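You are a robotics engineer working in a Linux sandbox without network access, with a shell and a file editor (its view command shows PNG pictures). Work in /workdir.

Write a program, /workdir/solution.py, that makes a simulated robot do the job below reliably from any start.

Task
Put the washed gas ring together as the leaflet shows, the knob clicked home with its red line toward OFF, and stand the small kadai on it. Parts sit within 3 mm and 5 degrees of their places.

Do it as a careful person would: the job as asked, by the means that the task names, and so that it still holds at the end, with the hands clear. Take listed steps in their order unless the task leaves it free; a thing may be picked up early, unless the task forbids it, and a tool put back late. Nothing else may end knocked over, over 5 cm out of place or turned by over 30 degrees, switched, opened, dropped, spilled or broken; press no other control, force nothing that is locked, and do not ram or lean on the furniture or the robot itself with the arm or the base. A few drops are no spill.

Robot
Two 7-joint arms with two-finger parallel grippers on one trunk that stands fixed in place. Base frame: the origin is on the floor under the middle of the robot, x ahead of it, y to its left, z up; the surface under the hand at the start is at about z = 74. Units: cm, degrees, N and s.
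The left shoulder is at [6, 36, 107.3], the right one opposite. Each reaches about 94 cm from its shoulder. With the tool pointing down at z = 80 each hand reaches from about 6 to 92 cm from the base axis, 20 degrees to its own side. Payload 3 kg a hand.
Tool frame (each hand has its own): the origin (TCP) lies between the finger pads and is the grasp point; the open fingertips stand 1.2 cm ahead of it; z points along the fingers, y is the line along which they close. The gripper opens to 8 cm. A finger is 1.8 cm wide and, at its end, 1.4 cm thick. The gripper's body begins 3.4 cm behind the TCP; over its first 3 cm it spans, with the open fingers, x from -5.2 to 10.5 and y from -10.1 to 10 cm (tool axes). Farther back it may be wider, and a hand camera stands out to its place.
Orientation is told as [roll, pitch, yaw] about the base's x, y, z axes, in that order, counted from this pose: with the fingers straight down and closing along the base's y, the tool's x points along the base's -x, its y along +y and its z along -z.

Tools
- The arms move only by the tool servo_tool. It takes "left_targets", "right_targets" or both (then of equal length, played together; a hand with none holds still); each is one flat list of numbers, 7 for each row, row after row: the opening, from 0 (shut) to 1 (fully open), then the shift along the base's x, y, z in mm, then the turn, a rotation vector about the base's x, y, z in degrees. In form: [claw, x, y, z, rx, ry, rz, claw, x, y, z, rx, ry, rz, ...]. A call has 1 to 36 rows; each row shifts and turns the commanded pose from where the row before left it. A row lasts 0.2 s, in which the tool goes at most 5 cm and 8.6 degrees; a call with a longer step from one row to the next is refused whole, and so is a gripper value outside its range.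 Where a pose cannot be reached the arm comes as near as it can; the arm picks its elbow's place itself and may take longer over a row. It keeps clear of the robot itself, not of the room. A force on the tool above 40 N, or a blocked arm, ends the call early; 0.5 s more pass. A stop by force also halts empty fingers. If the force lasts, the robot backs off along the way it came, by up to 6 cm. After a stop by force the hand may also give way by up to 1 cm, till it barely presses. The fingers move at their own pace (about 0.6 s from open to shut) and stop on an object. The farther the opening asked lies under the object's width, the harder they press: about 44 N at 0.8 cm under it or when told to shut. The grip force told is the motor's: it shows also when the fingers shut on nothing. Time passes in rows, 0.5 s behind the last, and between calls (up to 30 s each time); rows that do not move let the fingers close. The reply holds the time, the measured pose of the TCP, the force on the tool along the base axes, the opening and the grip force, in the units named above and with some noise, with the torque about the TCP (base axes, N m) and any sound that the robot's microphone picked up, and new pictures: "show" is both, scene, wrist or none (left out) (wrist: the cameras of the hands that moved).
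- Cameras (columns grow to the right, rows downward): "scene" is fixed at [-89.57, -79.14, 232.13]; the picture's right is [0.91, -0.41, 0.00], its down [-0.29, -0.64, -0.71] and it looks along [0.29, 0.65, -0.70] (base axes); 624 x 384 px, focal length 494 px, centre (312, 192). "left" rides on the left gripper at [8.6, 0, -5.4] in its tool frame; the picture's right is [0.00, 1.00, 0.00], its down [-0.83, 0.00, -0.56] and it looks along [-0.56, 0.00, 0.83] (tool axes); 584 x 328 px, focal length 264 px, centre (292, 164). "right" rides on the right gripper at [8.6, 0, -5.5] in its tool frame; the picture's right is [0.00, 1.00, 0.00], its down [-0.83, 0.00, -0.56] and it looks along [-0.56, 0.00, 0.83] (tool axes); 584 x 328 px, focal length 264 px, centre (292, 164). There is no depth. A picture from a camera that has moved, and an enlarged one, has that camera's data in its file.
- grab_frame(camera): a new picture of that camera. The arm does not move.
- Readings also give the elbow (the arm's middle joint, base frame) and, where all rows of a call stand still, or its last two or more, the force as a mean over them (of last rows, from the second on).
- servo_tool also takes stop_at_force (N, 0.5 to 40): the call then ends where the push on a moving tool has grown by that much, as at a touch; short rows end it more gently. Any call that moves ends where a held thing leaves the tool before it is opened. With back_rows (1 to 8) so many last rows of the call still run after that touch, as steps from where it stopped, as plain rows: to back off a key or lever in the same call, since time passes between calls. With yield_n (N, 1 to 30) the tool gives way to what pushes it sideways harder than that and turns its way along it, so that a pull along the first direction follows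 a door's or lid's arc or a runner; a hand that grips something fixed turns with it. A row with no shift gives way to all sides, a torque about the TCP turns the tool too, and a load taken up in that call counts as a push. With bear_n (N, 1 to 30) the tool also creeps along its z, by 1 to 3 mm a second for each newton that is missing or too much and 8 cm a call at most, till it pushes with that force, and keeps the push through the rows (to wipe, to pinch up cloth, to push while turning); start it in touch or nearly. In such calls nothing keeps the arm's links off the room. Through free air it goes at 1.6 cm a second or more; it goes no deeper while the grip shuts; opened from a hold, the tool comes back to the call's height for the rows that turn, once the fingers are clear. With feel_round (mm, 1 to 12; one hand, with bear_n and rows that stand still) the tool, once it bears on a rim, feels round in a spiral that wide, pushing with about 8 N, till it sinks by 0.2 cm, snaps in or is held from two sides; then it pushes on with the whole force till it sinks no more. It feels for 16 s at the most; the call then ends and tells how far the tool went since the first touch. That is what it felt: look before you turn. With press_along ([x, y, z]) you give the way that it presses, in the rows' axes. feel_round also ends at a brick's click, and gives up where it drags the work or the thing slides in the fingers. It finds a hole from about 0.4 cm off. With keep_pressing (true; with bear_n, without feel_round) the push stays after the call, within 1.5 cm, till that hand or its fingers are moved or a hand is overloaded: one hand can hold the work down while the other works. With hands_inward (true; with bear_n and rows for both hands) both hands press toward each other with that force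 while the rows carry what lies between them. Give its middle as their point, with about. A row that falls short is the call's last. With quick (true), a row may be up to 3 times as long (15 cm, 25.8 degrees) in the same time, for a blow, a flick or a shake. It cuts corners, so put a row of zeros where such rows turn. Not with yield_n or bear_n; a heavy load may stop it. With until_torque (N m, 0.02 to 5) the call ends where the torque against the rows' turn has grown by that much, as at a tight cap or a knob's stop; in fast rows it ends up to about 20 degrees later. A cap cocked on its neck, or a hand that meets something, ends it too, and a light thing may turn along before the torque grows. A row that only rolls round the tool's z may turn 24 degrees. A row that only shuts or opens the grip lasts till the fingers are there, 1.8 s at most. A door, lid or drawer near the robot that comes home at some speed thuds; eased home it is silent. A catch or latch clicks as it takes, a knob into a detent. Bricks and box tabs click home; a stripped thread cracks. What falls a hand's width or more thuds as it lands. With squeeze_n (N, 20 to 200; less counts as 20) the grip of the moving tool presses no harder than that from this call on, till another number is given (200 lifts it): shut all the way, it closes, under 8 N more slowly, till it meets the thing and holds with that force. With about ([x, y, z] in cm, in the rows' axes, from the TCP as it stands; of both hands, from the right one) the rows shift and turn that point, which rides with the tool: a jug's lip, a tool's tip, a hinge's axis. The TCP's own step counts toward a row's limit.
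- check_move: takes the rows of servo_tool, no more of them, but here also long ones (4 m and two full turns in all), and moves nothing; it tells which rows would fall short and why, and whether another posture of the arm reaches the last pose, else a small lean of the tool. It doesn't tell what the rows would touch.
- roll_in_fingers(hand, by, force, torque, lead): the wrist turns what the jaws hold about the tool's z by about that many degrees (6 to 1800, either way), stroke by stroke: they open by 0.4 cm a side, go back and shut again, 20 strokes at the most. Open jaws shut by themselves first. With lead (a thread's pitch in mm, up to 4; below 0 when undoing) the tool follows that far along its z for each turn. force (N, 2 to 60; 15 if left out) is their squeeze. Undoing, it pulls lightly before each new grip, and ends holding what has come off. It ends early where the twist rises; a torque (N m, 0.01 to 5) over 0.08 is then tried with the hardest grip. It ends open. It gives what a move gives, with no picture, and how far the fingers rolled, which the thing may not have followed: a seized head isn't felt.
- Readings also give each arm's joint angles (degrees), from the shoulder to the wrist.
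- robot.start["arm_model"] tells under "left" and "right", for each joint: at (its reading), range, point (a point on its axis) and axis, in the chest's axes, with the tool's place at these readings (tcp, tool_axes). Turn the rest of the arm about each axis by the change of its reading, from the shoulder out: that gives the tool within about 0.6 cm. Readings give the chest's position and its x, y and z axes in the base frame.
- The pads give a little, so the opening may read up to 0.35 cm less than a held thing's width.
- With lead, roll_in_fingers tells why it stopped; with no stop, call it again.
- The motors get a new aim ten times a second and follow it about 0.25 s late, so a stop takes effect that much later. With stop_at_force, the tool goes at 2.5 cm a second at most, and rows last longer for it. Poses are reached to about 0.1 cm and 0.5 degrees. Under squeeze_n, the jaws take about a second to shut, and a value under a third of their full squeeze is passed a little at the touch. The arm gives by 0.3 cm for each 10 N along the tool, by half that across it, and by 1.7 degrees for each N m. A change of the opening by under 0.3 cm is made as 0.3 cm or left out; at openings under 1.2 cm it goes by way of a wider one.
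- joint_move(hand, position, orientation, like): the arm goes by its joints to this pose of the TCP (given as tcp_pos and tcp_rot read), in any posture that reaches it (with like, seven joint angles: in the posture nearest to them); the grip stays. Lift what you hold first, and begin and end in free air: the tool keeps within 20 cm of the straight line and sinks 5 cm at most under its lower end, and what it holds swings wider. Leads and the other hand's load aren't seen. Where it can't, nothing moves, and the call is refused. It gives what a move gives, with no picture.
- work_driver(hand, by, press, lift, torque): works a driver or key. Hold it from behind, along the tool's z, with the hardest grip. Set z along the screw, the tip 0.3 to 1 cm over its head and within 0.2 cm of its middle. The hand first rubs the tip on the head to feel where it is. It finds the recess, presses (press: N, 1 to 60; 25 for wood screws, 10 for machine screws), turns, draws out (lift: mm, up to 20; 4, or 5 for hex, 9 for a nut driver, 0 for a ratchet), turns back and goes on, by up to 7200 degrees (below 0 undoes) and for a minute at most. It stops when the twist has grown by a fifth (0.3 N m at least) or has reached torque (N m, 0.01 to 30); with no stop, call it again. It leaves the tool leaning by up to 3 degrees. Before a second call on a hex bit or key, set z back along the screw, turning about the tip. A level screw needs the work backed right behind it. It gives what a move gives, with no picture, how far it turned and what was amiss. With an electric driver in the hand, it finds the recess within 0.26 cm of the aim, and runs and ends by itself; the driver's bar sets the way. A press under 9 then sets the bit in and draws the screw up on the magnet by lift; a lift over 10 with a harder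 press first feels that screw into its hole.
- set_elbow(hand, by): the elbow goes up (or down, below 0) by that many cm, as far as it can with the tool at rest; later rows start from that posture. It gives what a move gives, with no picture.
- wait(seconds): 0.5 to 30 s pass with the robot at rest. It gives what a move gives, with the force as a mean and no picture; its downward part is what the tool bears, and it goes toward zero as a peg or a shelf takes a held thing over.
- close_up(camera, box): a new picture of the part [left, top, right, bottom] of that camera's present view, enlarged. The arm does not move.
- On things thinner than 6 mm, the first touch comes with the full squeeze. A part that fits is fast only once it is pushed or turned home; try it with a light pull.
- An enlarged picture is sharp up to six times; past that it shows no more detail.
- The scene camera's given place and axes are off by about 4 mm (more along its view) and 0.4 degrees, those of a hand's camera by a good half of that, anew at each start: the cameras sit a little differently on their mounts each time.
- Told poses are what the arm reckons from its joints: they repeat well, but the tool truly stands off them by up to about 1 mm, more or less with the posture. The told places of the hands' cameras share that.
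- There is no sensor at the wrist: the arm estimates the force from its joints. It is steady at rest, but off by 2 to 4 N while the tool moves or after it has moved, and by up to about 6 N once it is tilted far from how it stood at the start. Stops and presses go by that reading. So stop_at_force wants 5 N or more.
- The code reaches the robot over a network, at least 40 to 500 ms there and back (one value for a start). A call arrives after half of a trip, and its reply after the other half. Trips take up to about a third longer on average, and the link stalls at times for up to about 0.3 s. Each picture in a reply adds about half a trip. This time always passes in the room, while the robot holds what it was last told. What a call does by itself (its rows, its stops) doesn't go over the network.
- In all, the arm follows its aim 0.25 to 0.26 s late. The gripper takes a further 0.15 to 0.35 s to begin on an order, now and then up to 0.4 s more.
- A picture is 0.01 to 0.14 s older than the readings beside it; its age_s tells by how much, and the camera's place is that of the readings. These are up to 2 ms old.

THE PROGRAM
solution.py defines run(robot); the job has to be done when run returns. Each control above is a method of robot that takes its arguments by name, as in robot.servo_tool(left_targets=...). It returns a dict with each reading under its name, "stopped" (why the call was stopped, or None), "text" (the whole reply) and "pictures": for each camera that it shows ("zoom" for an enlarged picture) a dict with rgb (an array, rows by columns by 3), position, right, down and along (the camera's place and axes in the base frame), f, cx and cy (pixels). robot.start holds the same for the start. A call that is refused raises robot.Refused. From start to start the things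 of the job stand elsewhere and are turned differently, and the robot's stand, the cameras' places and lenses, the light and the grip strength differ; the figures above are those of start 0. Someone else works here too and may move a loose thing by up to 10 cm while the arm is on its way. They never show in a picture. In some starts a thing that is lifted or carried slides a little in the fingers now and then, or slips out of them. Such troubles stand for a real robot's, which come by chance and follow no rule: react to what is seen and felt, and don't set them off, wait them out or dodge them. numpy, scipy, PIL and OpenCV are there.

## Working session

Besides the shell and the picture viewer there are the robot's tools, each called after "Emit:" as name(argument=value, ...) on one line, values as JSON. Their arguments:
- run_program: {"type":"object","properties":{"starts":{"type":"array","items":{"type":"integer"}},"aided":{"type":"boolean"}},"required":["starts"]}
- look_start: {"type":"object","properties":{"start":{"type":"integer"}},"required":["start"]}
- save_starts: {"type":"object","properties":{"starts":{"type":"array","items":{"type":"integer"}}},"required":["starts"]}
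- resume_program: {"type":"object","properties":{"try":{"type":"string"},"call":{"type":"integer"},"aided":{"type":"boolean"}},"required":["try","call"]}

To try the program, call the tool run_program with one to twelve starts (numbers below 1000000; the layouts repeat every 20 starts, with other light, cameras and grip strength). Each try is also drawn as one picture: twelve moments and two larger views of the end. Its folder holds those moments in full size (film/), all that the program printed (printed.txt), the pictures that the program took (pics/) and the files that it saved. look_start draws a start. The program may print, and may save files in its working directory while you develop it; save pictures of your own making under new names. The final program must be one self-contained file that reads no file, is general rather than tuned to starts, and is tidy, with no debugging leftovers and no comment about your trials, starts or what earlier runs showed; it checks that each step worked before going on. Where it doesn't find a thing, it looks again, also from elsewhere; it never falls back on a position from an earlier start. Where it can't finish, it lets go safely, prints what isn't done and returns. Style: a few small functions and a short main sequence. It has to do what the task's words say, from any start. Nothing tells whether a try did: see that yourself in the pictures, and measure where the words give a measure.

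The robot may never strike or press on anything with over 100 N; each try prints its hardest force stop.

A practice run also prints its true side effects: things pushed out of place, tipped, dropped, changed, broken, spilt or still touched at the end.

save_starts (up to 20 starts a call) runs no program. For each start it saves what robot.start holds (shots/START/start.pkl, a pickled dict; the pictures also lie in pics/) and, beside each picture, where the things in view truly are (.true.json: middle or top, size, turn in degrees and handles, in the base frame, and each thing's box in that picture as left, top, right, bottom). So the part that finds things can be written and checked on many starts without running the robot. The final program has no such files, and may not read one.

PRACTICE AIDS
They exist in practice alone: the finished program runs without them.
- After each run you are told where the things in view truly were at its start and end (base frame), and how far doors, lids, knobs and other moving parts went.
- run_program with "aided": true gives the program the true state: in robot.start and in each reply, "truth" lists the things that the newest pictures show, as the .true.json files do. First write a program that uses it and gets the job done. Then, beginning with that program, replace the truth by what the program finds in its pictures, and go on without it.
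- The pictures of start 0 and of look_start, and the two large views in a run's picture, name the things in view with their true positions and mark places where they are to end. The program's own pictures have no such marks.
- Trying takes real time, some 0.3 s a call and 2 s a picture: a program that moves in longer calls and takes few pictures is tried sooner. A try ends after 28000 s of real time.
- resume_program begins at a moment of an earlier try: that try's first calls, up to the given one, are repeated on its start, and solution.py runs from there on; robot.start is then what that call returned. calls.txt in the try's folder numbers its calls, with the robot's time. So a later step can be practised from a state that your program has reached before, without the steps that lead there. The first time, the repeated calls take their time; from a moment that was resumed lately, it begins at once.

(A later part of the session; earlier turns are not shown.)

Emit:
run_program(starts=[100,101,102,103,104,105,106,107,108,109,110,111])

```text
start 100: the program ran to its end; ended at 457 s after 287 calls; force stops 0; side effects: none; picture: runs/038_start100/film.png
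truly, at the start (base frame, cm): single gas ring middle [50.4, 29.3, 78.2], turned -90.0 degrees; grey burner base middle [41.3, 7.5, 75.5], turned -90.0 degrees; brass flame ring middle [34.3, 1.5, 75.0], turned -90.0 degrees; black burner top middle [41.4, -4.5, 75.1], turned -90.0 degrees; four prong pot rest middle [54.1, 57.2, 77.4], turned -90.0 degrees; small aluminium kadai middle [54.9, -1.2, 77.5], turned -90.0 degrees; black gas ring knob middle [30.5, -18.4, 75.2], turned -154.0 degrees; teal drying tray middle [46.9, -1.3, 74.6], turned -90.0 degrees; gas ring leaflet middle [77.7, 32.4, 87.3], turned -94.0 degrees; blue drying tray middle [46.5, 60.8, 74.6], turned -90.0 degrees; yellow napkin middle [66.1, -30.9, 74.6], its own corners [[58.7, -30.8, 74.1], [48.4, -40.4, 74.2], [67.1, -24.7, 74.2], [85.5, -24.3, 74.9]], 54% lying open
truly, at the end (base frame, cm): single gas ring middle [50.4, 29.3, 78.2], turned -90.0 degrees; round drip tray middle [53.1, 29.3, 80.6], turned -97.0 degrees; four prong pot rest middle [53.2, 29.3, 83.0], turned -90.0 degrees; small aluminium kadai middle [53.2, 29.3, 89.1], turned -90.0 degrees; black gas ring knob middle [40.5, 21.8, 81.5], turned -89.0 degrees; blue drying tray middle [46.5, 60.8, 74.6], turned -90.0 degrees
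the drip tray has been moved
the part has slipped out of the fingers

start 101: the program ran to its end; ended at 334 s after 239 calls; force stops 0; side effects: none; picture: runs/038_start101/film.png
truly, at the start (base frame, cm): single gas ring middle [52.9, 17.3, 78.2], turned 92.0 degrees; round drip tray middle [35.8, 53.9, 75.0], turned -91.0 degrees; grey burner base middle [40.6, -2.6, 75.5], turned 111.0 degrees; brass flame ring middle [34.9, -10.8, 75.0], turned -88.0 degrees; black burner top middle [42.1, -16.5, 75.1], turned -88.0 degrees; four prong pot rest middle [52.5, 44.9, 77.4], turned -91.0 degrees; small aluminium kadai middle [55.9, -9.5, 77.5], turned -90.0 degrees; black gas ring knob middle [37.2, -25.1, 75.6], turned -12.0 degrees; gas ring leaflet middle [78.0, 18.0, 87.3], turned -90.0 degrees; teal drying tray middle [47.5, -13.1, 74.6], turned -88.0 degrees; yellow napkin middle [66.1, -40.9, 74.6], its own corners [[58.7, -40.8, 74.1], [48.4, -50.4, 74.2], [67.1, -34.7, 74.2], [85.5, -34.3, 74.9]], 54% lying open; blue drying tray middle [44.9, 48.6, 74.6], turned -91.0 degrees
truly, at the end (base frame, cm): single gas ring middle [52.9, 17.3, 78.2], turned 92.0 degrees; round drip tray middle [50.0, 17.2, 80.6], turned -82.0 degrees; grey burner base middle [50.1, 17.1, 82.3], turned 110.0 degrees; brass flame ring middle [50.0, 17.1, 83.5], turned -81.0 degrees; black burner top middle [50.0, 17.1, 84.2], turned -87.0 degrees; four prong pot rest middle [50.0, 17.1, 83.0], turned -88.0 degrees; small aluminium kadai middle [50.0, 17.2, 89.1], turned -87.0 degrees; blue drying tray middle [44.9, 48.6, 74.6], turned -91.0 degrees

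start 102: the program ran to its end; ended at 321 s after 235 calls; force stops 0; side effects: none; picture: runs/038_start102/film.png
truly, at the start (base frame, cm): single gas ring middle [66.6, 18.1, 78.2], turned -80.0 degrees; round drip tray middle [54.3, 56.8, 75.0], turned -90.0 degrees; grey burner base middle [56.5, -3.2, 75.5], turned -90.0 degrees; brass flame ring middle [48.6, -10.6, 75.0], turned 6.0 degrees; black burner top middle [56.5, -15.2, 75.1], turned -90.0 degrees; four prong pot rest middle [71.1, 47.9, 77.4], turned -90.0 degrees; small aluminium kadai middle [70.0, -12.0, 77.5], turned -90.0 degrees; black gas ring knob middle [62.4, -28.8, 75.2], turned -171.0 degrees; teal drying tray middle [62.0, -12.0, 74.6], turned -90.0 degrees; blue drying tray middle [63.5, 51.6, 74.6], turned -90.0 degrees; yellow napkin middle [81.1, -40.9, 74.6], its own corners [[73.7, -40.8, 74.1], [63.4, -50.4, 74.2], [82.1, -34.7, 74.2], [100.5, -34.3, 74.9]], 54% lying open; gas ring leaflet middle [93.0, 18.0, 87.3], turned -90.0 degrees
truly, at the end (base frame, cm): single gas ring middle [66.6, 18.1, 78.2], turned -80.0 degrees; round drip tray middle [69.4, 18.6, 80.6], turned -80.0 degrees; four prong pot rest middle [69.4, 18.6, 83.0], turned -80.0 degrees; small aluminium kadai middle [69.3, 18.6, 89.1], turned -78.0 degrees; black gas ring knob middle [58.3, 8.9, 81.5], turned -79.0 degrees

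start 103: the program ran to its end; ended at 327 s after 232 calls; force stops 0; side effects: none; picture: runs/038_start103/film.png
truly, at the start (base frame, cm): single gas ring middle [53.4, 12.6, 78.2], turned -100.0 degrees; round drip tray middle [41.9, 51.2, 75.0], turned -88.0 degrees; grey burner base middle [44.9, -7.7, 75.5], turned -17.0 degrees; brass flame ring middle [38.8, -16.2, 75.0], turned 180.0 degrees; black burner top middle [46.1, -21.6, 75.1], turned -94.0 degrees; four prong pot rest middle [60.2, 51.1, 77.4], turned -95.0 degrees; small aluminium kadai middle [59.8, -19.5, 77.5], turned -94.0 degrees; black gas ring knob middle [46.8, -28.3, 75.6], turned -90.0 degrees; gas ring leaflet middle [82.7, 13.0, 87.3], turned -90.0 degrees; yellow napkin middle [71.1, -45.9, 74.6], its own corners [[63.7, -45.8, 74.1], [53.4, -55.4, 74.2], [72.1, -39.7, 74.2], [90.5, -39.3, 74.9]], 54% lying open; teal drying tray middle [51.8, -18.9, 74.6], turned -94.0 degrees
truly, at the end (base frame, cm): single gas ring middle [53.4, 12.6, 78.2], turned -100.0 degrees; round drip tray middle [56.1, 12.1, 80.6], turned -96.0 degrees; grey burner base middle [56.2, 12.1, 82.3], turned 6.0 degrees; brass flame ring middle [56.1, 12.1, 83.5], turned 171.0 degrees; black burner top middle [56.2, 12.1, 84.2], turned -100.0 degrees; four prong pot rest middle [56.2, 12.1, 83.0], turned -100.0 degrees; small aluminium kadai middle [56.1, 12.1, 89.1], turned -99.0 degrees; black gas ring knob middle [42.4, 6.9, 81.5], turned -100.0 degrees; blue drying tray middle [51.3, 46.2, 74.6], turned -88.0 degrees

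start 104: the program ran to its end; ended at 565 s after 302 calls; force stops 0; side effects: none; picture: runs/038_start104/film.png
truly, at the start (base frame, cm): single gas ring middle [46.1, 12.5, 78.2], turned -82.0 degrees; round drip tray middle [38.7, 48.8, 75.0], turned -92.0 degrees; grey burner base middle [42.1, -12.9, 75.5], turned 88.0 degrees; brass flame ring middle [34.4, -8.6, 75.0], turned -83.0 degrees; black burner top middle [41.5, -20.2, 75.1], turned -90.0 degrees; four prong pot rest middle [55.1, 39.3, 77.4], turned -92.0 degrees; small aluminium kadai middle [55.0, -17.0, 77.5], turned -90.0 degrees; black gas ring knob middle [33.1, -34.5, 75.2], turned 98.0 degrees; gas ring leaflet middle [78.3, 11.8, 87.3], turned -89.0 degrees; teal drying tray middle [47.0, -17.0, 74.6], turned -90.0 degrees; yellow napkin middle [66.1, -45.9, 74.6], its own corners [[58.7, -45.8, 74.1], [48.4, -55.4, 74.2], [67.1, -39.7, 74.2], [85.5, -39.3, 74.9]], 54% lying open
truly, at the end (base frame, cm): single gas ring middle [46.1, 12.5, 78.2], turned -82.0 degrees; round drip tray middle [48.9, 12.8, 80.6], turned -85.0 degrees; grey burner base middle [48.9, 12.9, 82.3], turned 98.0 degrees; brass flame ring middle [48.9, 12.9, 83.5], turned -73.0 degrees; black burner top middle [48.9, 13.0, 84.2], turned -94.0 degrees; four prong pot rest middle [48.9, 12.9, 83.0], turned -82.0 degrees; small aluminium kadai middle [48.8, 12.9, 89.1], turned -83.0 degrees; black gas ring knob middle [37.4, 3.8, 81.5], turned -83.0 degrees; blue drying tray middle [47.6, 43.2, 74.6], turned -92.0 degrees
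the part has slipped out of the fingers
the burner top has been moved

start 105: the program ran to its end; ended at 337 s after 240 calls; force stops 0; side effects: none; picture: runs/038_start105/film.png
truly, at the start (base frame, cm): single gas ring middle [42.9, 28.3, 78.2], turned -88.0 degrees; round drip tray middle [38.8, 68.0, 75.0], turned -91.0 degrees; grey burner base middle [41.9, 4.0, 75.5], turned 89.0 degrees; brass flame ring middle [33.8, 7.3, 75.0], turned 9.0 degrees; black burner top middle [40.8, -4.5, 75.1], turned -91.0 degrees; four prong pot rest middle [55.6, 59.0, 77.4], turned -91.0 degrees; small aluminium kadai middle [54.4, -1.6, 77.5], turned -91.0 degrees; black gas ring knob middle [39.8, -13.0, 75.6], turned -154.0 degrees; teal drying tray middle [46.4, -1.4, 74.6], turned -91.0 degrees; yellow napkin middle [66.1, -31.0, 74.6], its own corners [[58.6, -30.8, 74.1], [48.4, -40.4, 74.2], [67.1, -24.8, 74.2], [85.5, -24.3, 74.9]], 54% lying open; gas ring leaflet middle [78.0, 28.0, 87.3], turned -90.0 degrees; blue drying tray middle [48.0, 62.7, 74.6], turned -91.0 degrees
truly, at the end (base frame, cm): single gas ring middle [42.9, 28.3, 78.2], turned -88.0 degrees; round drip tray middle [45.6, 28.3, 80.6], turned -87.0 degrees; four prong pot rest middle [45.7, 28.4, 83.0], turned -88.0 degrees; small aluminium kadai middle [45.7, 28.3, 89.1], turned -88.0 degrees; black gas ring knob middle [33.3, 20.4, 81.5], turned -88.0 degrees; blue drying tray middle [48.0, 62.7, 74.6], turned -91.0 degrees

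start 106: the program ran to its end; ended at 358 s after 230 calls; force stops 0; side effects: none; picture: runs/038_start106/film.png
truly, at the start (base frame, cm): single gas ring middle [44.9, 12.6, 78.2], turned -96.0 degrees; round drip tray middle [38.1, 48.4, 75.0], turned -93.0 degrees; grey burner base middle [41.5, -8.2, 75.5], turned -90.0 degrees; brass flame ring middle [34.5, -14.2, 75.0], turned -90.0 degrees; black burner top middle [41.5, -20.2, 75.1], turned -90.0 degrees; four prong pot rest middle [54.4, 38.8, 77.4], turned -93.0 degrees; small aluminium kadai middle [55.0, -17.0, 77.5], turned -90.0 degrees; black gas ring knob middle [37.3, -33.1, 75.2], turned -66.0 degrees; yellow napkin middle [66.1, -45.9, 74.6], its own corners [[58.7, -45.8, 74.1], [48.4, -55.4, 74.2], [67.1, -39.7, 74.2], [85.5, -39.3, 74.9]], 54% lying open; teal drying tray middle [47.0, -17.0, 74.6], turned -90.0 degrees; gas ring leaflet middle [78.0, 14.5, 87.3], turned -91.0 degrees; blue drying tray middle [47.0, 42.8, 74.6], turned -93.0 degrees
truly, at the end (base frame, cm): single gas ring middle [44.9, 12.6, 78.2], turned -96.0 degrees; round drip tray middle [47.7, 12.4, 80.6], turned -100.0 degrees; grey burner base middle [47.7, 12.3, 82.3], turned -95.0 degrees; brass flame ring middle [47.7, 12.3, 83.5], turned -95.0 degrees; black burner top middle [47.7, 12.3, 84.2], turned -97.0 degrees; four prong pot rest middle [47.8, 12.3, 83.0], turned -97.0 degrees; small aluminium kadai middle [47.7, 12.3, 89.1], turned -97.0 degrees; black gas ring knob middle [34.3, 6.3, 81.5], turned -97.0 degrees; blue drying tray middle [47.0, 42.8, 74.6], turned -93.0 degrees

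start 107: the program ran to its end; ended at 476 s after 302 calls; force stops 0; side effects: none; picture: runs/038_start107/film.png
truly, at the start (base frame, cm): single gas ring middle [66.5, 8.0, 78.2], turned -101.0 degrees; round drip tray middle [54.3, 47.4, 75.0], turned -90.0 degrees; grey burner base middle [56.5, -13.2, 75.5], turned -90.0 degrees; brass flame ring middle [49.5, -19.2, 75.0], turned -90.0 degrees; black burner top middle [56.5, -25.2, 75.1], turned -90.0 degrees; four prong pot rest middle [71.0, 38.6, 77.4], turned -90.0 degrees; small aluminium kadai middle [70.0, -22.0, 77.5], turned -90.0 degrees; black gas ring knob middle [60.4, -38.8, 75.2], turned 173.0 degrees; teal drying tray middle [62.0, -22.0, 74.6], turned -90.0 degrees; gas ring leaflet middle [93.0, 8.0, 87.3], turned -90.0 degrees; blue drying tray middle [63.4, 42.2, 74.6], turned -90.0 degrees
truly, at the end (base frame, cm): single gas ring middle [66.4, 8.0, 78.2], turned -101.0 degrees; round drip tray middle [69.2, 7.5, 80.6], turned -102.0 degrees; grey burner base middle [69.2, 7.5, 82.3], turned -81.0 degrees; brass flame ring middle [69.2, 7.5, 83.5], turned -102.0 degrees; black burner top middle [69.2, 7.5, 84.2], turned -71.0 degrees; four prong pot rest middle [69.2, 7.4, 83.0], turned -102.0 degrees; small aluminium kadai middle [69.3, 7.4, 89.1], turned -100.0 degrees; black gas ring knob middle [55.4, 2.5, 81.5], turned -101.0 degrees
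the part has slipped out of the fingers

start 108: the program ran to its end; ended at 314 s after 236 calls; force stops 0; side effects: none; picture: runs/038_start108/film.png
truly, at the start (base frame, cm): single gas ring middle [50.8, 14.0, 78.2], turned -83.0 degrees; round drip tray middle [35.9, 49.4, 75.0], turned -88.0 degrees; grey burner base middle [41.9, -7.2, 75.5], turned -87.0 degrees; brass flame ring middle [34.5, -12.2, 75.0], turned -97.0 degrees; black burner top middle [42.5, -19.2, 75.1], turned -87.0 degrees; four prong pot rest middle [53.1, 41.3, 77.4], turned -88.0 degrees; small aluminium kadai middle [55.8, -15.4, 77.5], turned -87.0 degrees; black gas ring knob middle [32.2, -34.3, 75.2], turned -89.0 degrees; gas ring leaflet middle [78.0, 13.0, 87.3], turned -90.0 degrees; yellow napkin middle [66.1, -45.9, 74.6], its own corners [[58.7, -45.8, 74.1], [48.4, -55.4, 74.2], [67.1, -39.7, 74.2], [85.5, -39.3, 74.9]], 54% lying open; teal drying tray middle [47.8, -15.8, 74.6], turned -87.0 degrees; blue drying tray middle [45.3, 44.6, 74.6], turned -88.0 degrees
truly, at the end (base frame, cm): single gas ring middle [50.8, 14.0, 78.2], turned -83.0 degrees; round drip tray middle [53.5, 14.3, 80.6], turned -81.0 degrees; grey burner base middle [53.5, 14.4, 82.3], turned -81.0 degrees; brass flame ring middle [53.5, 14.4, 83.5], turned -92.0 degrees; black burner top middle [53.4, 14.4, 84.2], turned -85.0 degrees; four prong pot rest middle [53.5, 14.3, 83.0], turned -84.0 degrees; small aluminium kadai middle [53.5, 14.1, 89.1], turned -84.0 degrees; black gas ring knob middle [41.9, 5.4, 81.5], turned -83.0 degrees; blue drying tray middle [45.3, 44.6, 74.6], turned -88.0 degrees

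start 109: the program ran to its end; ended at 427 s after 260 calls; force stops 0; side effects: none; picture: runs/038_start109/film.png
truly, at the start (base frame, cm): single gas ring middle [57.3, 18.4, 78.2], turned -176.0 degrees; grey burner base middle [46.5, -3.2, 75.5], turned -90.0 degrees; brass flame ring middle [38.5, -7.9, 75.0], turned -170.0 degrees; black burner top middle [46.5, -15.2, 75.1], turned -90.0 degrees; four prong pot rest middle [58.5, 47.8, 77.4], turned -97.0 degrees; small aluminium kadai middle [60.0, -12.0, 77.5], turned -90.0 degrees; black gas ring knob middle [37.0, -20.6, 75.6], turned -50.0 degrees; yellow napkin middle [71.1, -41.0, 74.6], its own corners [[63.6, -40.8, 74.1], [53.4, -50.4, 74.2], [72.1, -34.8, 74.2], [90.5, -34.3, 74.9]], 54% lying open; teal drying tray middle [52.0, -12.0, 74.6], turned -90.0 degrees; gas ring leaflet middle [81.2, 9.3, 87.3], turned -90.0 degrees; blue drying tray middle [51.4, 52.3, 74.6], turned -97.0 degrees
truly, at the end (base frame, cm): single gas ring middle [57.3, 18.4, 78.2], turned -176.0 degrees; round drip tray middle [57.5, 15.6, 80.6], turned -93.0 degrees; four prong pot rest middle [57.6, 15.7, 83.0], turned -86.0 degrees; small aluminium kadai middle [57.5, 15.6, 89.1], turned 4.0 degrees; black gas ring knob middle [49.2, 27.7, 81.5], turned -175.0 degrees; blue drying tray middle [51.4, 52.3, 74.6], turned -97.0 degrees
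the fingers did not close on the knob

start 110: the program ran to its end; ended at 304 s after 223 calls; force stops 0; side effects: none; picture: runs/038_start110/film.png
truly, at the start (base frame, cm): single gas ring middle [54.0, 22.9, 78.2], turned -84.0 degrees; round drip tray middle [46.7, 60.5, 75.0], turned -93.0 degrees; grey burner base middle [51.9, 2.9, 75.5], turned -90.0 degrees; brass flame ring middle [44.9, -3.1, 75.0], turned -90.0 degrees; black burner top middle [51.9, -9.1, 75.1], turned -90.0 degrees; four prong pot rest middle [63.0, 50.9, 77.4], turned -93.0 degrees; small aluminium kadai middle [65.4, -5.9, 77.5], turned -90.0 degrees; black gas ring knob middle [43.7, -16.5, 75.6], turned -4.0 degrees; blue drying tray middle [55.6, 54.8, 74.6], turned -93.0 degrees; teal drying tray middle [57.4, -5.9, 74.6], turned -90.0 degrees; gas ring leaflet middle [87.5, 19.7, 87.3], turned -92.0 degrees
truly, at the end (base frame, cm): single gas ring middle [54.0, 22.9, 78.2], turned -84.0 degrees; round drip tray middle [56.7, 23.2, 80.6], turned -87.0 degrees; brass flame ring middle [56.8, 23.2, 83.5], turned -86.0 degrees; four prong pot rest middle [56.7, 23.3, 83.0], turned -84.0 degrees; small aluminium kadai middle [56.8, 23.3, 89.1], turned -85.0 degrees; black gas ring knob middle [45.0, 14.4, 81.5], turned -84.0 degrees; blue drying tray middle [55.6, 54.8, 74.6], turned -93.0 degrees

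start 111: the program ran to its end; ended at 388 s after 262 calls; force stops 0; side effects: none; picture: runs/038_start111/film.png
truly, at the start (base frame, cm): single gas ring middle [45.5, 13.2, 78.2], turned 100.0 degrees; round drip tray middle [38.0, 49.9, 75.0], turned -93.0 degrees; grey burner base middle [42.5, -9.0, 75.5], turned -95.0 degrees; brass flame ring middle [35.0, -14.4, 75.0], turned -95.0 degrees; black burner top middle [41.5, -21.0, 75.1], turned -95.0 degrees; four prong pot rest middle [54.4, 40.3, 77.4], turned -93.0 degrees; small aluminium kadai middle [55.2, -18.9, 77.5], turned -95.0 degrees; black gas ring knob middle [34.6, -28.3, 75.6], turned 110.0 degrees; teal drying tray middle [47.2, -18.3, 74.6], turned -95.0 degrees; gas ring leaflet middle [78.0, 13.0, 87.3], turned -90.0 degrees; yellow napkin middle [66.1, -46.0, 74.6], its own corners [[58.6, -45.8, 74.1], [48.4, -55.4, 74.2], [67.1, -39.8, 74.2], [85.5, -39.3, 74.9]], 54% lying open; blue drying tray middle [47.0, 44.3, 74.6], turned -93.0 degrees
truly, at the end (base frame, cm): single gas ring middle [45.5, 13.2, 78.2], turned 100.0 degrees; round drip tray middle [42.7, 12.7, 80.6], turned -110.0 degrees; grey burner base middle [42.8, 12.6, 82.3], turned -88.0 degrees; brass flame ring middle [42.8, 12.6, 83.5], turned -84.0 degrees; black burner top middle [42.8, 12.6, 84.2], turned -82.0 degrees; four prong pot rest middle [42.7, 12.6, 83.0], turned -79.0 degrees; small aluminium kadai middle [42.8, 12.7, 89.1], turned -79.0 degrees; blue drying tray middle [47.0, 44.2, 74.6], turned -93.0 degrees
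something is in the way of the hand
```

View /workdir/runs/038_start111/film.png

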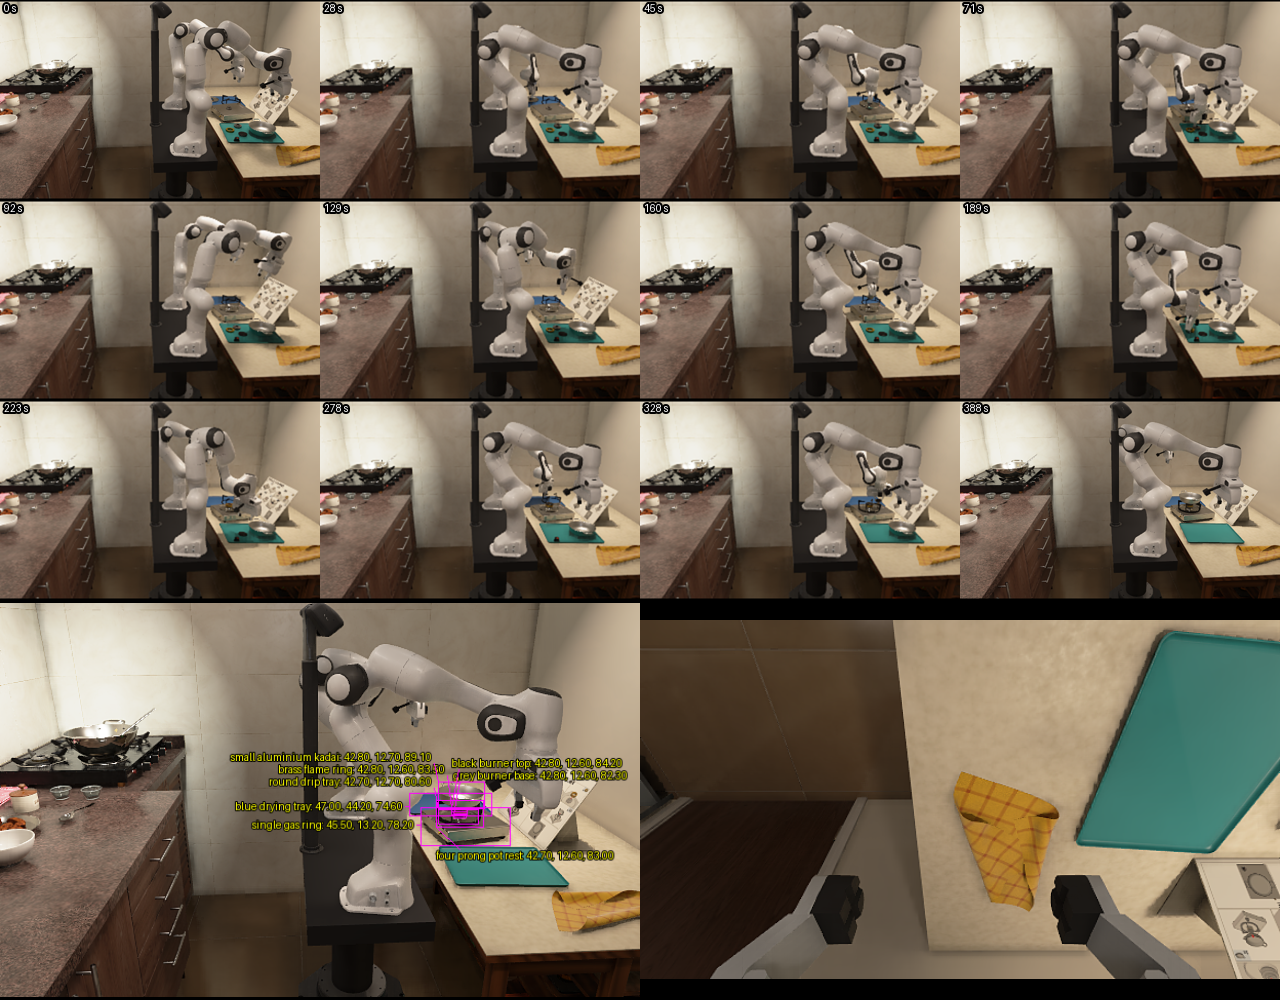

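```bash
cd /workdir && ls runs/038_start111 runs/038_start111/film; ls runs/038_start111/pics | wc -l; grep -n -i -E "stop|touch|heard|click" runs/038_start111/calls.txt | cut -c1-250 | head -20; sed -n 1,5p runs/038_start111/calls.txt | cut -c1-300
```

```text
runs/038_start111:
calls.txt
film
film.png
pics
printed.txt
solution.py

runs/038_start111/film:
00_0s.png
01_28s.png
02_45s.png
03_71s.png
04_92s.png
05_129s.png
06_160s.png
07_189s.png
08_223s.png
09_278s.png
10_328s.png
11_388s.png
218
1 1.9 s servo_tool
2 4.7 s servo_tool
3 6.1 s servo_tool
4 8.3 s servo_tool
5 8.4 s grab_frame
```

```bash
cd /workdir && ls runs/038_start111/pics | grep png | tr '\n' ' '; echo; sed -n 30,60p runs/038_start111/calls.txt | tr '\n' ';'; echo; cat runs/038_start111/pics/$(ls runs/038_start111/pics | grep json | sed -n 20p); ls runs/038_start109/pics | grep png | tr '\n' ' '
```

```text
000_left.png 000_right.png 000_scene.png 006_left.png 007_right.png 013_left.png 014_zoom.png 017_left.png 018_zoom.png 023_left.png 024_zoom.png 029_left.png 030_zoom.png 031_zoom.png 034_left.png 035_zoom.png 044_left.png 045_zoom.png 050_left.png 051_zoom.png 053_left.png 054_zoom.png 069_left.png 070_right.png 075_right.png 076_zoom.png 079_right.png 080_zoom.png 082_right.png 083_zoom.png 091_left.png 092_zoom.png 094_left.png 095_zoom.png 100_left.png 101_zoom.png 106_left.png 107_zoom.png 108_zoom.png 110_left.png 111_zoom.png 119_left.png 120_zoom.png 125_left.png 126_zoom.png 128_left.png 129_zoom.png 134_left.png 135_zoom.png 139_left.png 140_zoom.png 141_zoom.png 144_left.png 145_zoom.png 153_left.png 154_zoom.png 161_right.png 162_zoom.png 164_right.png 165_zoom.png 170_right.png 171_zoom.png 175_right.png 176_zoom.png 177_zoom.png 179_right.png 180_zoom.png 188_right.png 189_zoom.png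 195_left.png 196_zoom.png 198_left.png 199_zoom.png 204_left.png 205_zoom.png 209_left.png 210_zoom.png 211_zoom.png 213_left.png 214_zoom.png 222_left.png 223_zoom.png 227_left.png 228_zoom.png 230_left.png 231_zoom.png 236_left.png 237_zoom.png 241_left.png 242_zoom.png 243_zoom.png 244_zoom.png 246_left.png 247_zoom.png 263_left.png 264_zoom.png 268_left.png 269_zoom.png 271_left.png 272_zoom.png 276_left.png 277_zoom.png 282_left.png 283_zoom.png 284_zoom.png 286_left.png 287_zoom.png 294_left.png 295_zoom.png 
30 47.8 s servo_tool;31 49.4 s servo_tool;32 51.2 s servo_tool;33 53.0 s servo_tool;34 55.0 s servo_tool;35 56.3 s servo_tool;36 56.4 s grab_frame;37 56.8 s close_up;38 60.7 s check_move;39 63.3 s servo_tool;40 64.5 s servo_tool;41 64.6 s grab_frame;42 65.0 s close_up;43 67.7 s servo_tool;44 67.8 s grab_frame;45 68.1 s close_up;46 70.7 s servo_tool;47 71.9 s servo_tool;48 72.9 s servo_tool;49 74.3 s servo_tool;50 76.3 s servo_tool;51 77.7 s servo_tool;52 79.8 s servo_tool;53 85.2 s servo_tool;54 87.8 s servo_tool;55 92.0 s servo_tool;56 92.1 s grab_frame;57 92.3 s grab_frame;58 105.5 s servo_tool;59 105.6 s check_move;60 108.8 s servo_tool;
{"position": [36.99, -2.41, 89.66], "right": [0.7663, 0.6424, -0.001], "down": [0.5322, -0.634, 0.561], "along": [0.3598, -0.4304, -0.8278], "f": 760.2, "cx": 303.5, "cy": 212.9, "age_s": 0.02}000_left.png 000_right.png 000_scene.png 005_left.png 006_right.png 013_left.png 014_zoom.png 016_left.png 017_zoom.png 022_left.png 023_zoom.png 029_left.png 030_zoom.png 031_zoom.png 033_left.png 034_zoom.png 043_left.png 044_zoom.png 049_left.png 050_zoom.png 053_left.png 054_zoom.png 059_left.png 060_zoom.png 066_left.png 067_zoom.png 068_zoom.png 070_left.png 071_zoom.png 080_left.png 081_zoom.png 086_left.png 087_zoom.png 090_left.png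 091_zoom.png 096_left.png 097_zoom.png 102_left.png 103_zoom.png 104_zoom.png 106_left.png 107_zoom.png 115_left.png 116_zoom.png 121_left.png 123_zoom.png 125_left.png 126_zoom.png 131_left.png 132_zoom.png 137_left.png 138_zoom.png 139_zoom.png 141_left.png 142_zoom.png 150_left.png 151_zoom.png 155_left.png 156_zoom.png 158_left.png 159_zoom.png 164_left.png 165_zoom.png 169_left.png 170_zoom.png 171_zoom.png 174_left.png 175_zoom.png 183_left.png 184_zoom.png 188_left.png 189_zoom.png 193_left.png 194_zoom.png 196_left.png 197_zoom.png 209_left.png 210_right.png 215_right.png 216_zoom.png 218_right.png 219_zoom.png 221_right.png 222_zoom.png 229_left.png 230_zoom.png 233_left.png 234_zoom.png 238_left.png 239_zoom.png 244_left.png 245_zoom.png 246_zoom.png 247_zoom.png 249_left.png 250_zoom.png 266_left.png 267_zoom.png 270_left.png 271_zoom.png 273_left.png 274_zoom.png 279_left.png 280_zoom.png 284_left.png 285_zoom.png 286_zoom.png 288_left.png 289_zoom.png 297_left.png 298_zoom.png 
```

```bash
cd /workdir && cat > dev/mont.py <<'EOF'
import sys
from PIL import Image, ImageDraw
out=sys.argv[1]; cols=int(sys.argv[2]); fs=sys.argv[3:]
W,H=int(1752/cols),int(984/cols)
im=Image.new('RGB',(W*cols,H*((len(fs)+cols-1)//cols)))
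for i,f in enumerate(fs):
    p=Image.open(f).convert('RGB').resize((W,H)); ImageDraw.Draw(p).text((4,4),f.split('/')[-3][4:]+' '+f.split('/')[-1],fill=(255,255,0))
    im.paste(p,(W*(i%cols),H*(i//cols)))
im.save(out)
EOF
a=runs/038_start111/pics; b=runs/038_start109/pics; python3 dev/mont.py dev/m1.png 3 $a/050_left.png $a/053_left.png $a/054_zoom.png $a/070_right.png $a/079_right.png $a/094_left.png $b/193_left.png $b/196_left.png $b/197_zoom.png $b/210_right.png $b/218_right.png $b/233_left.png
```

```text
(no output)
```

View /workdir/dev/m1.png

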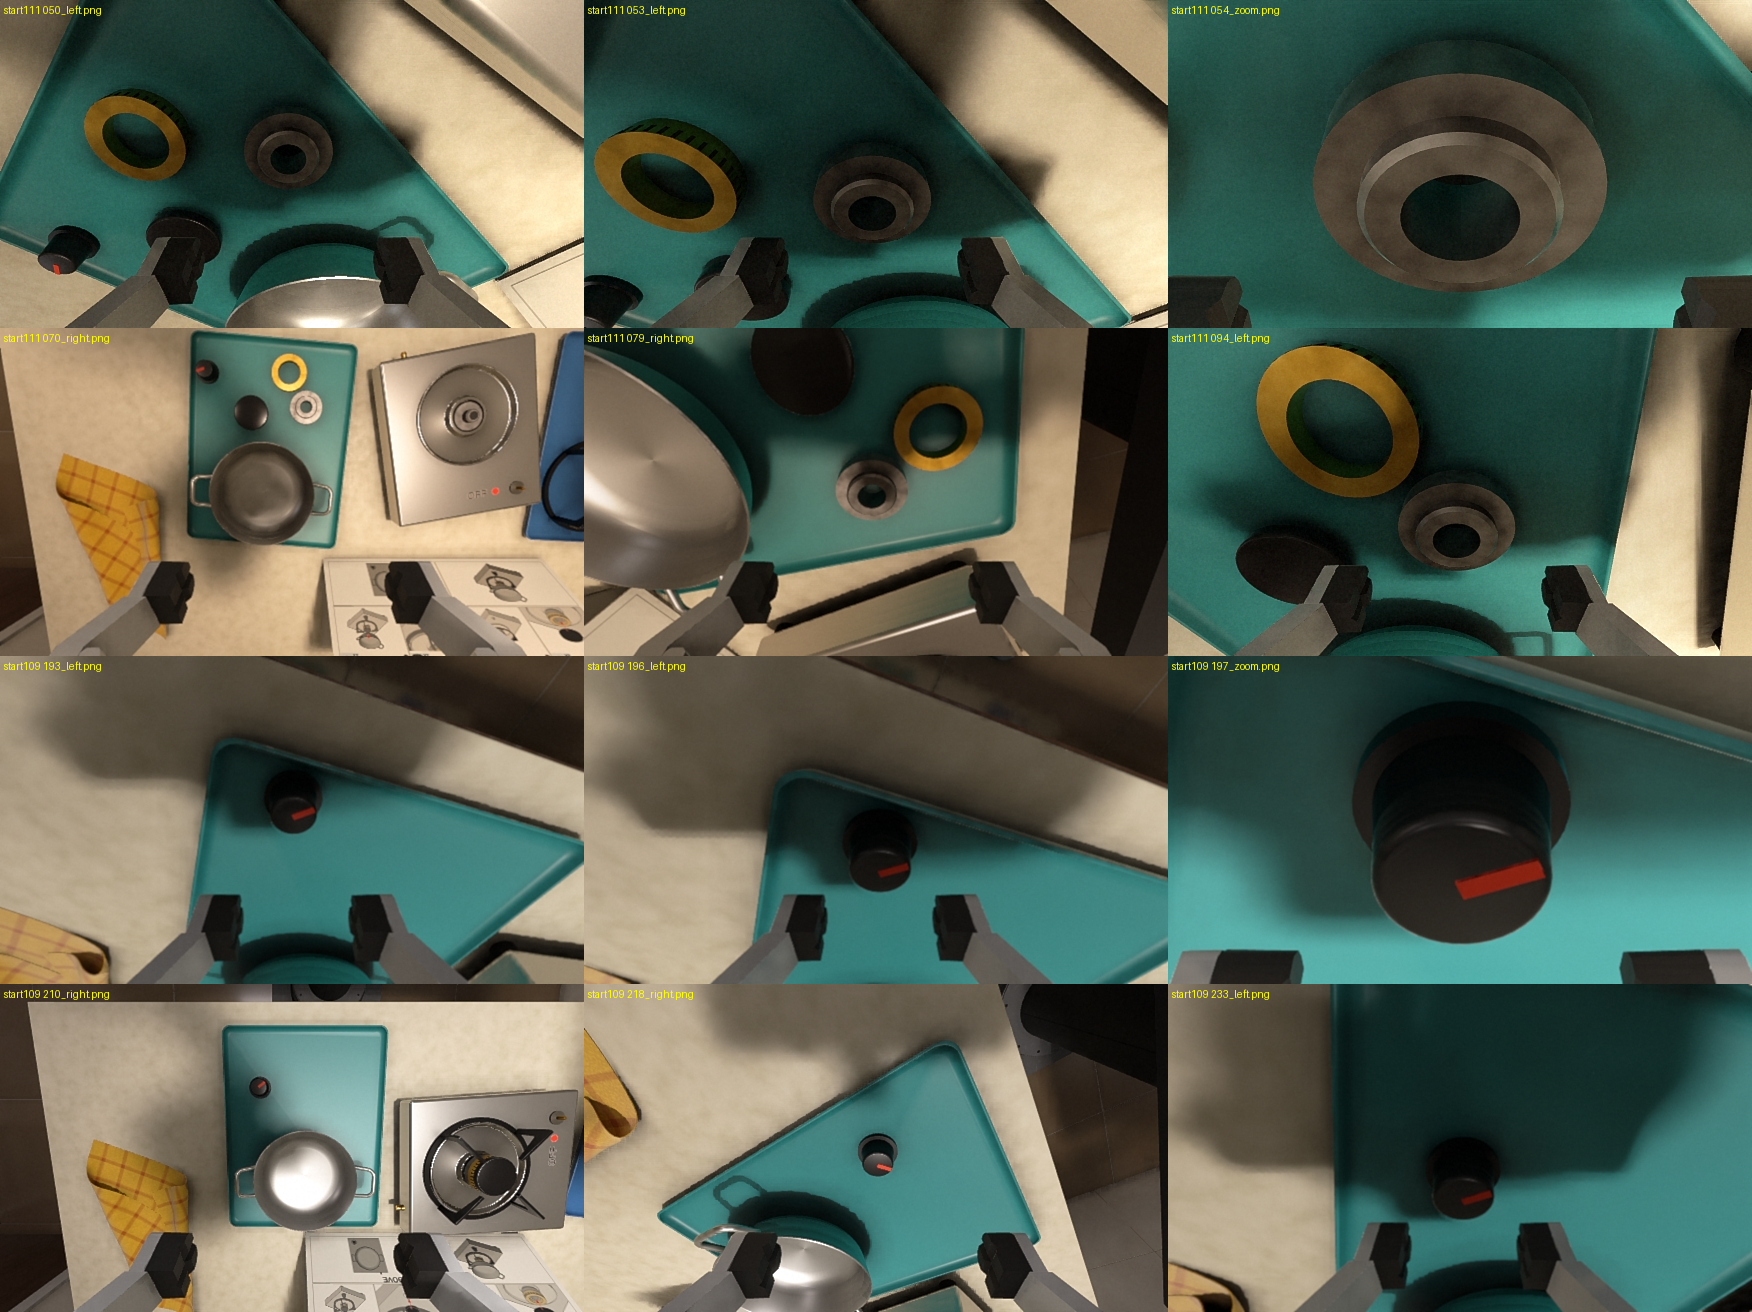

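```bash
cd /workdir && cat > dev/ends.sh <<'EOF'
# ends.sh RUN index out : one picture per try, counted from the end
fs=""; for d in runs/$1_*; do fs="$fs $d/pics/$(ls $d/pics | grep png | tail -$2 | head -1)"; done; python3 dev/mont.py $3 ${4:-3} $fs
EOF
sh dev/ends.sh 038 15 dev/m1.png; sh dev/ends.sh 038 2 dev/m2.png
```

```text
(no output)
```

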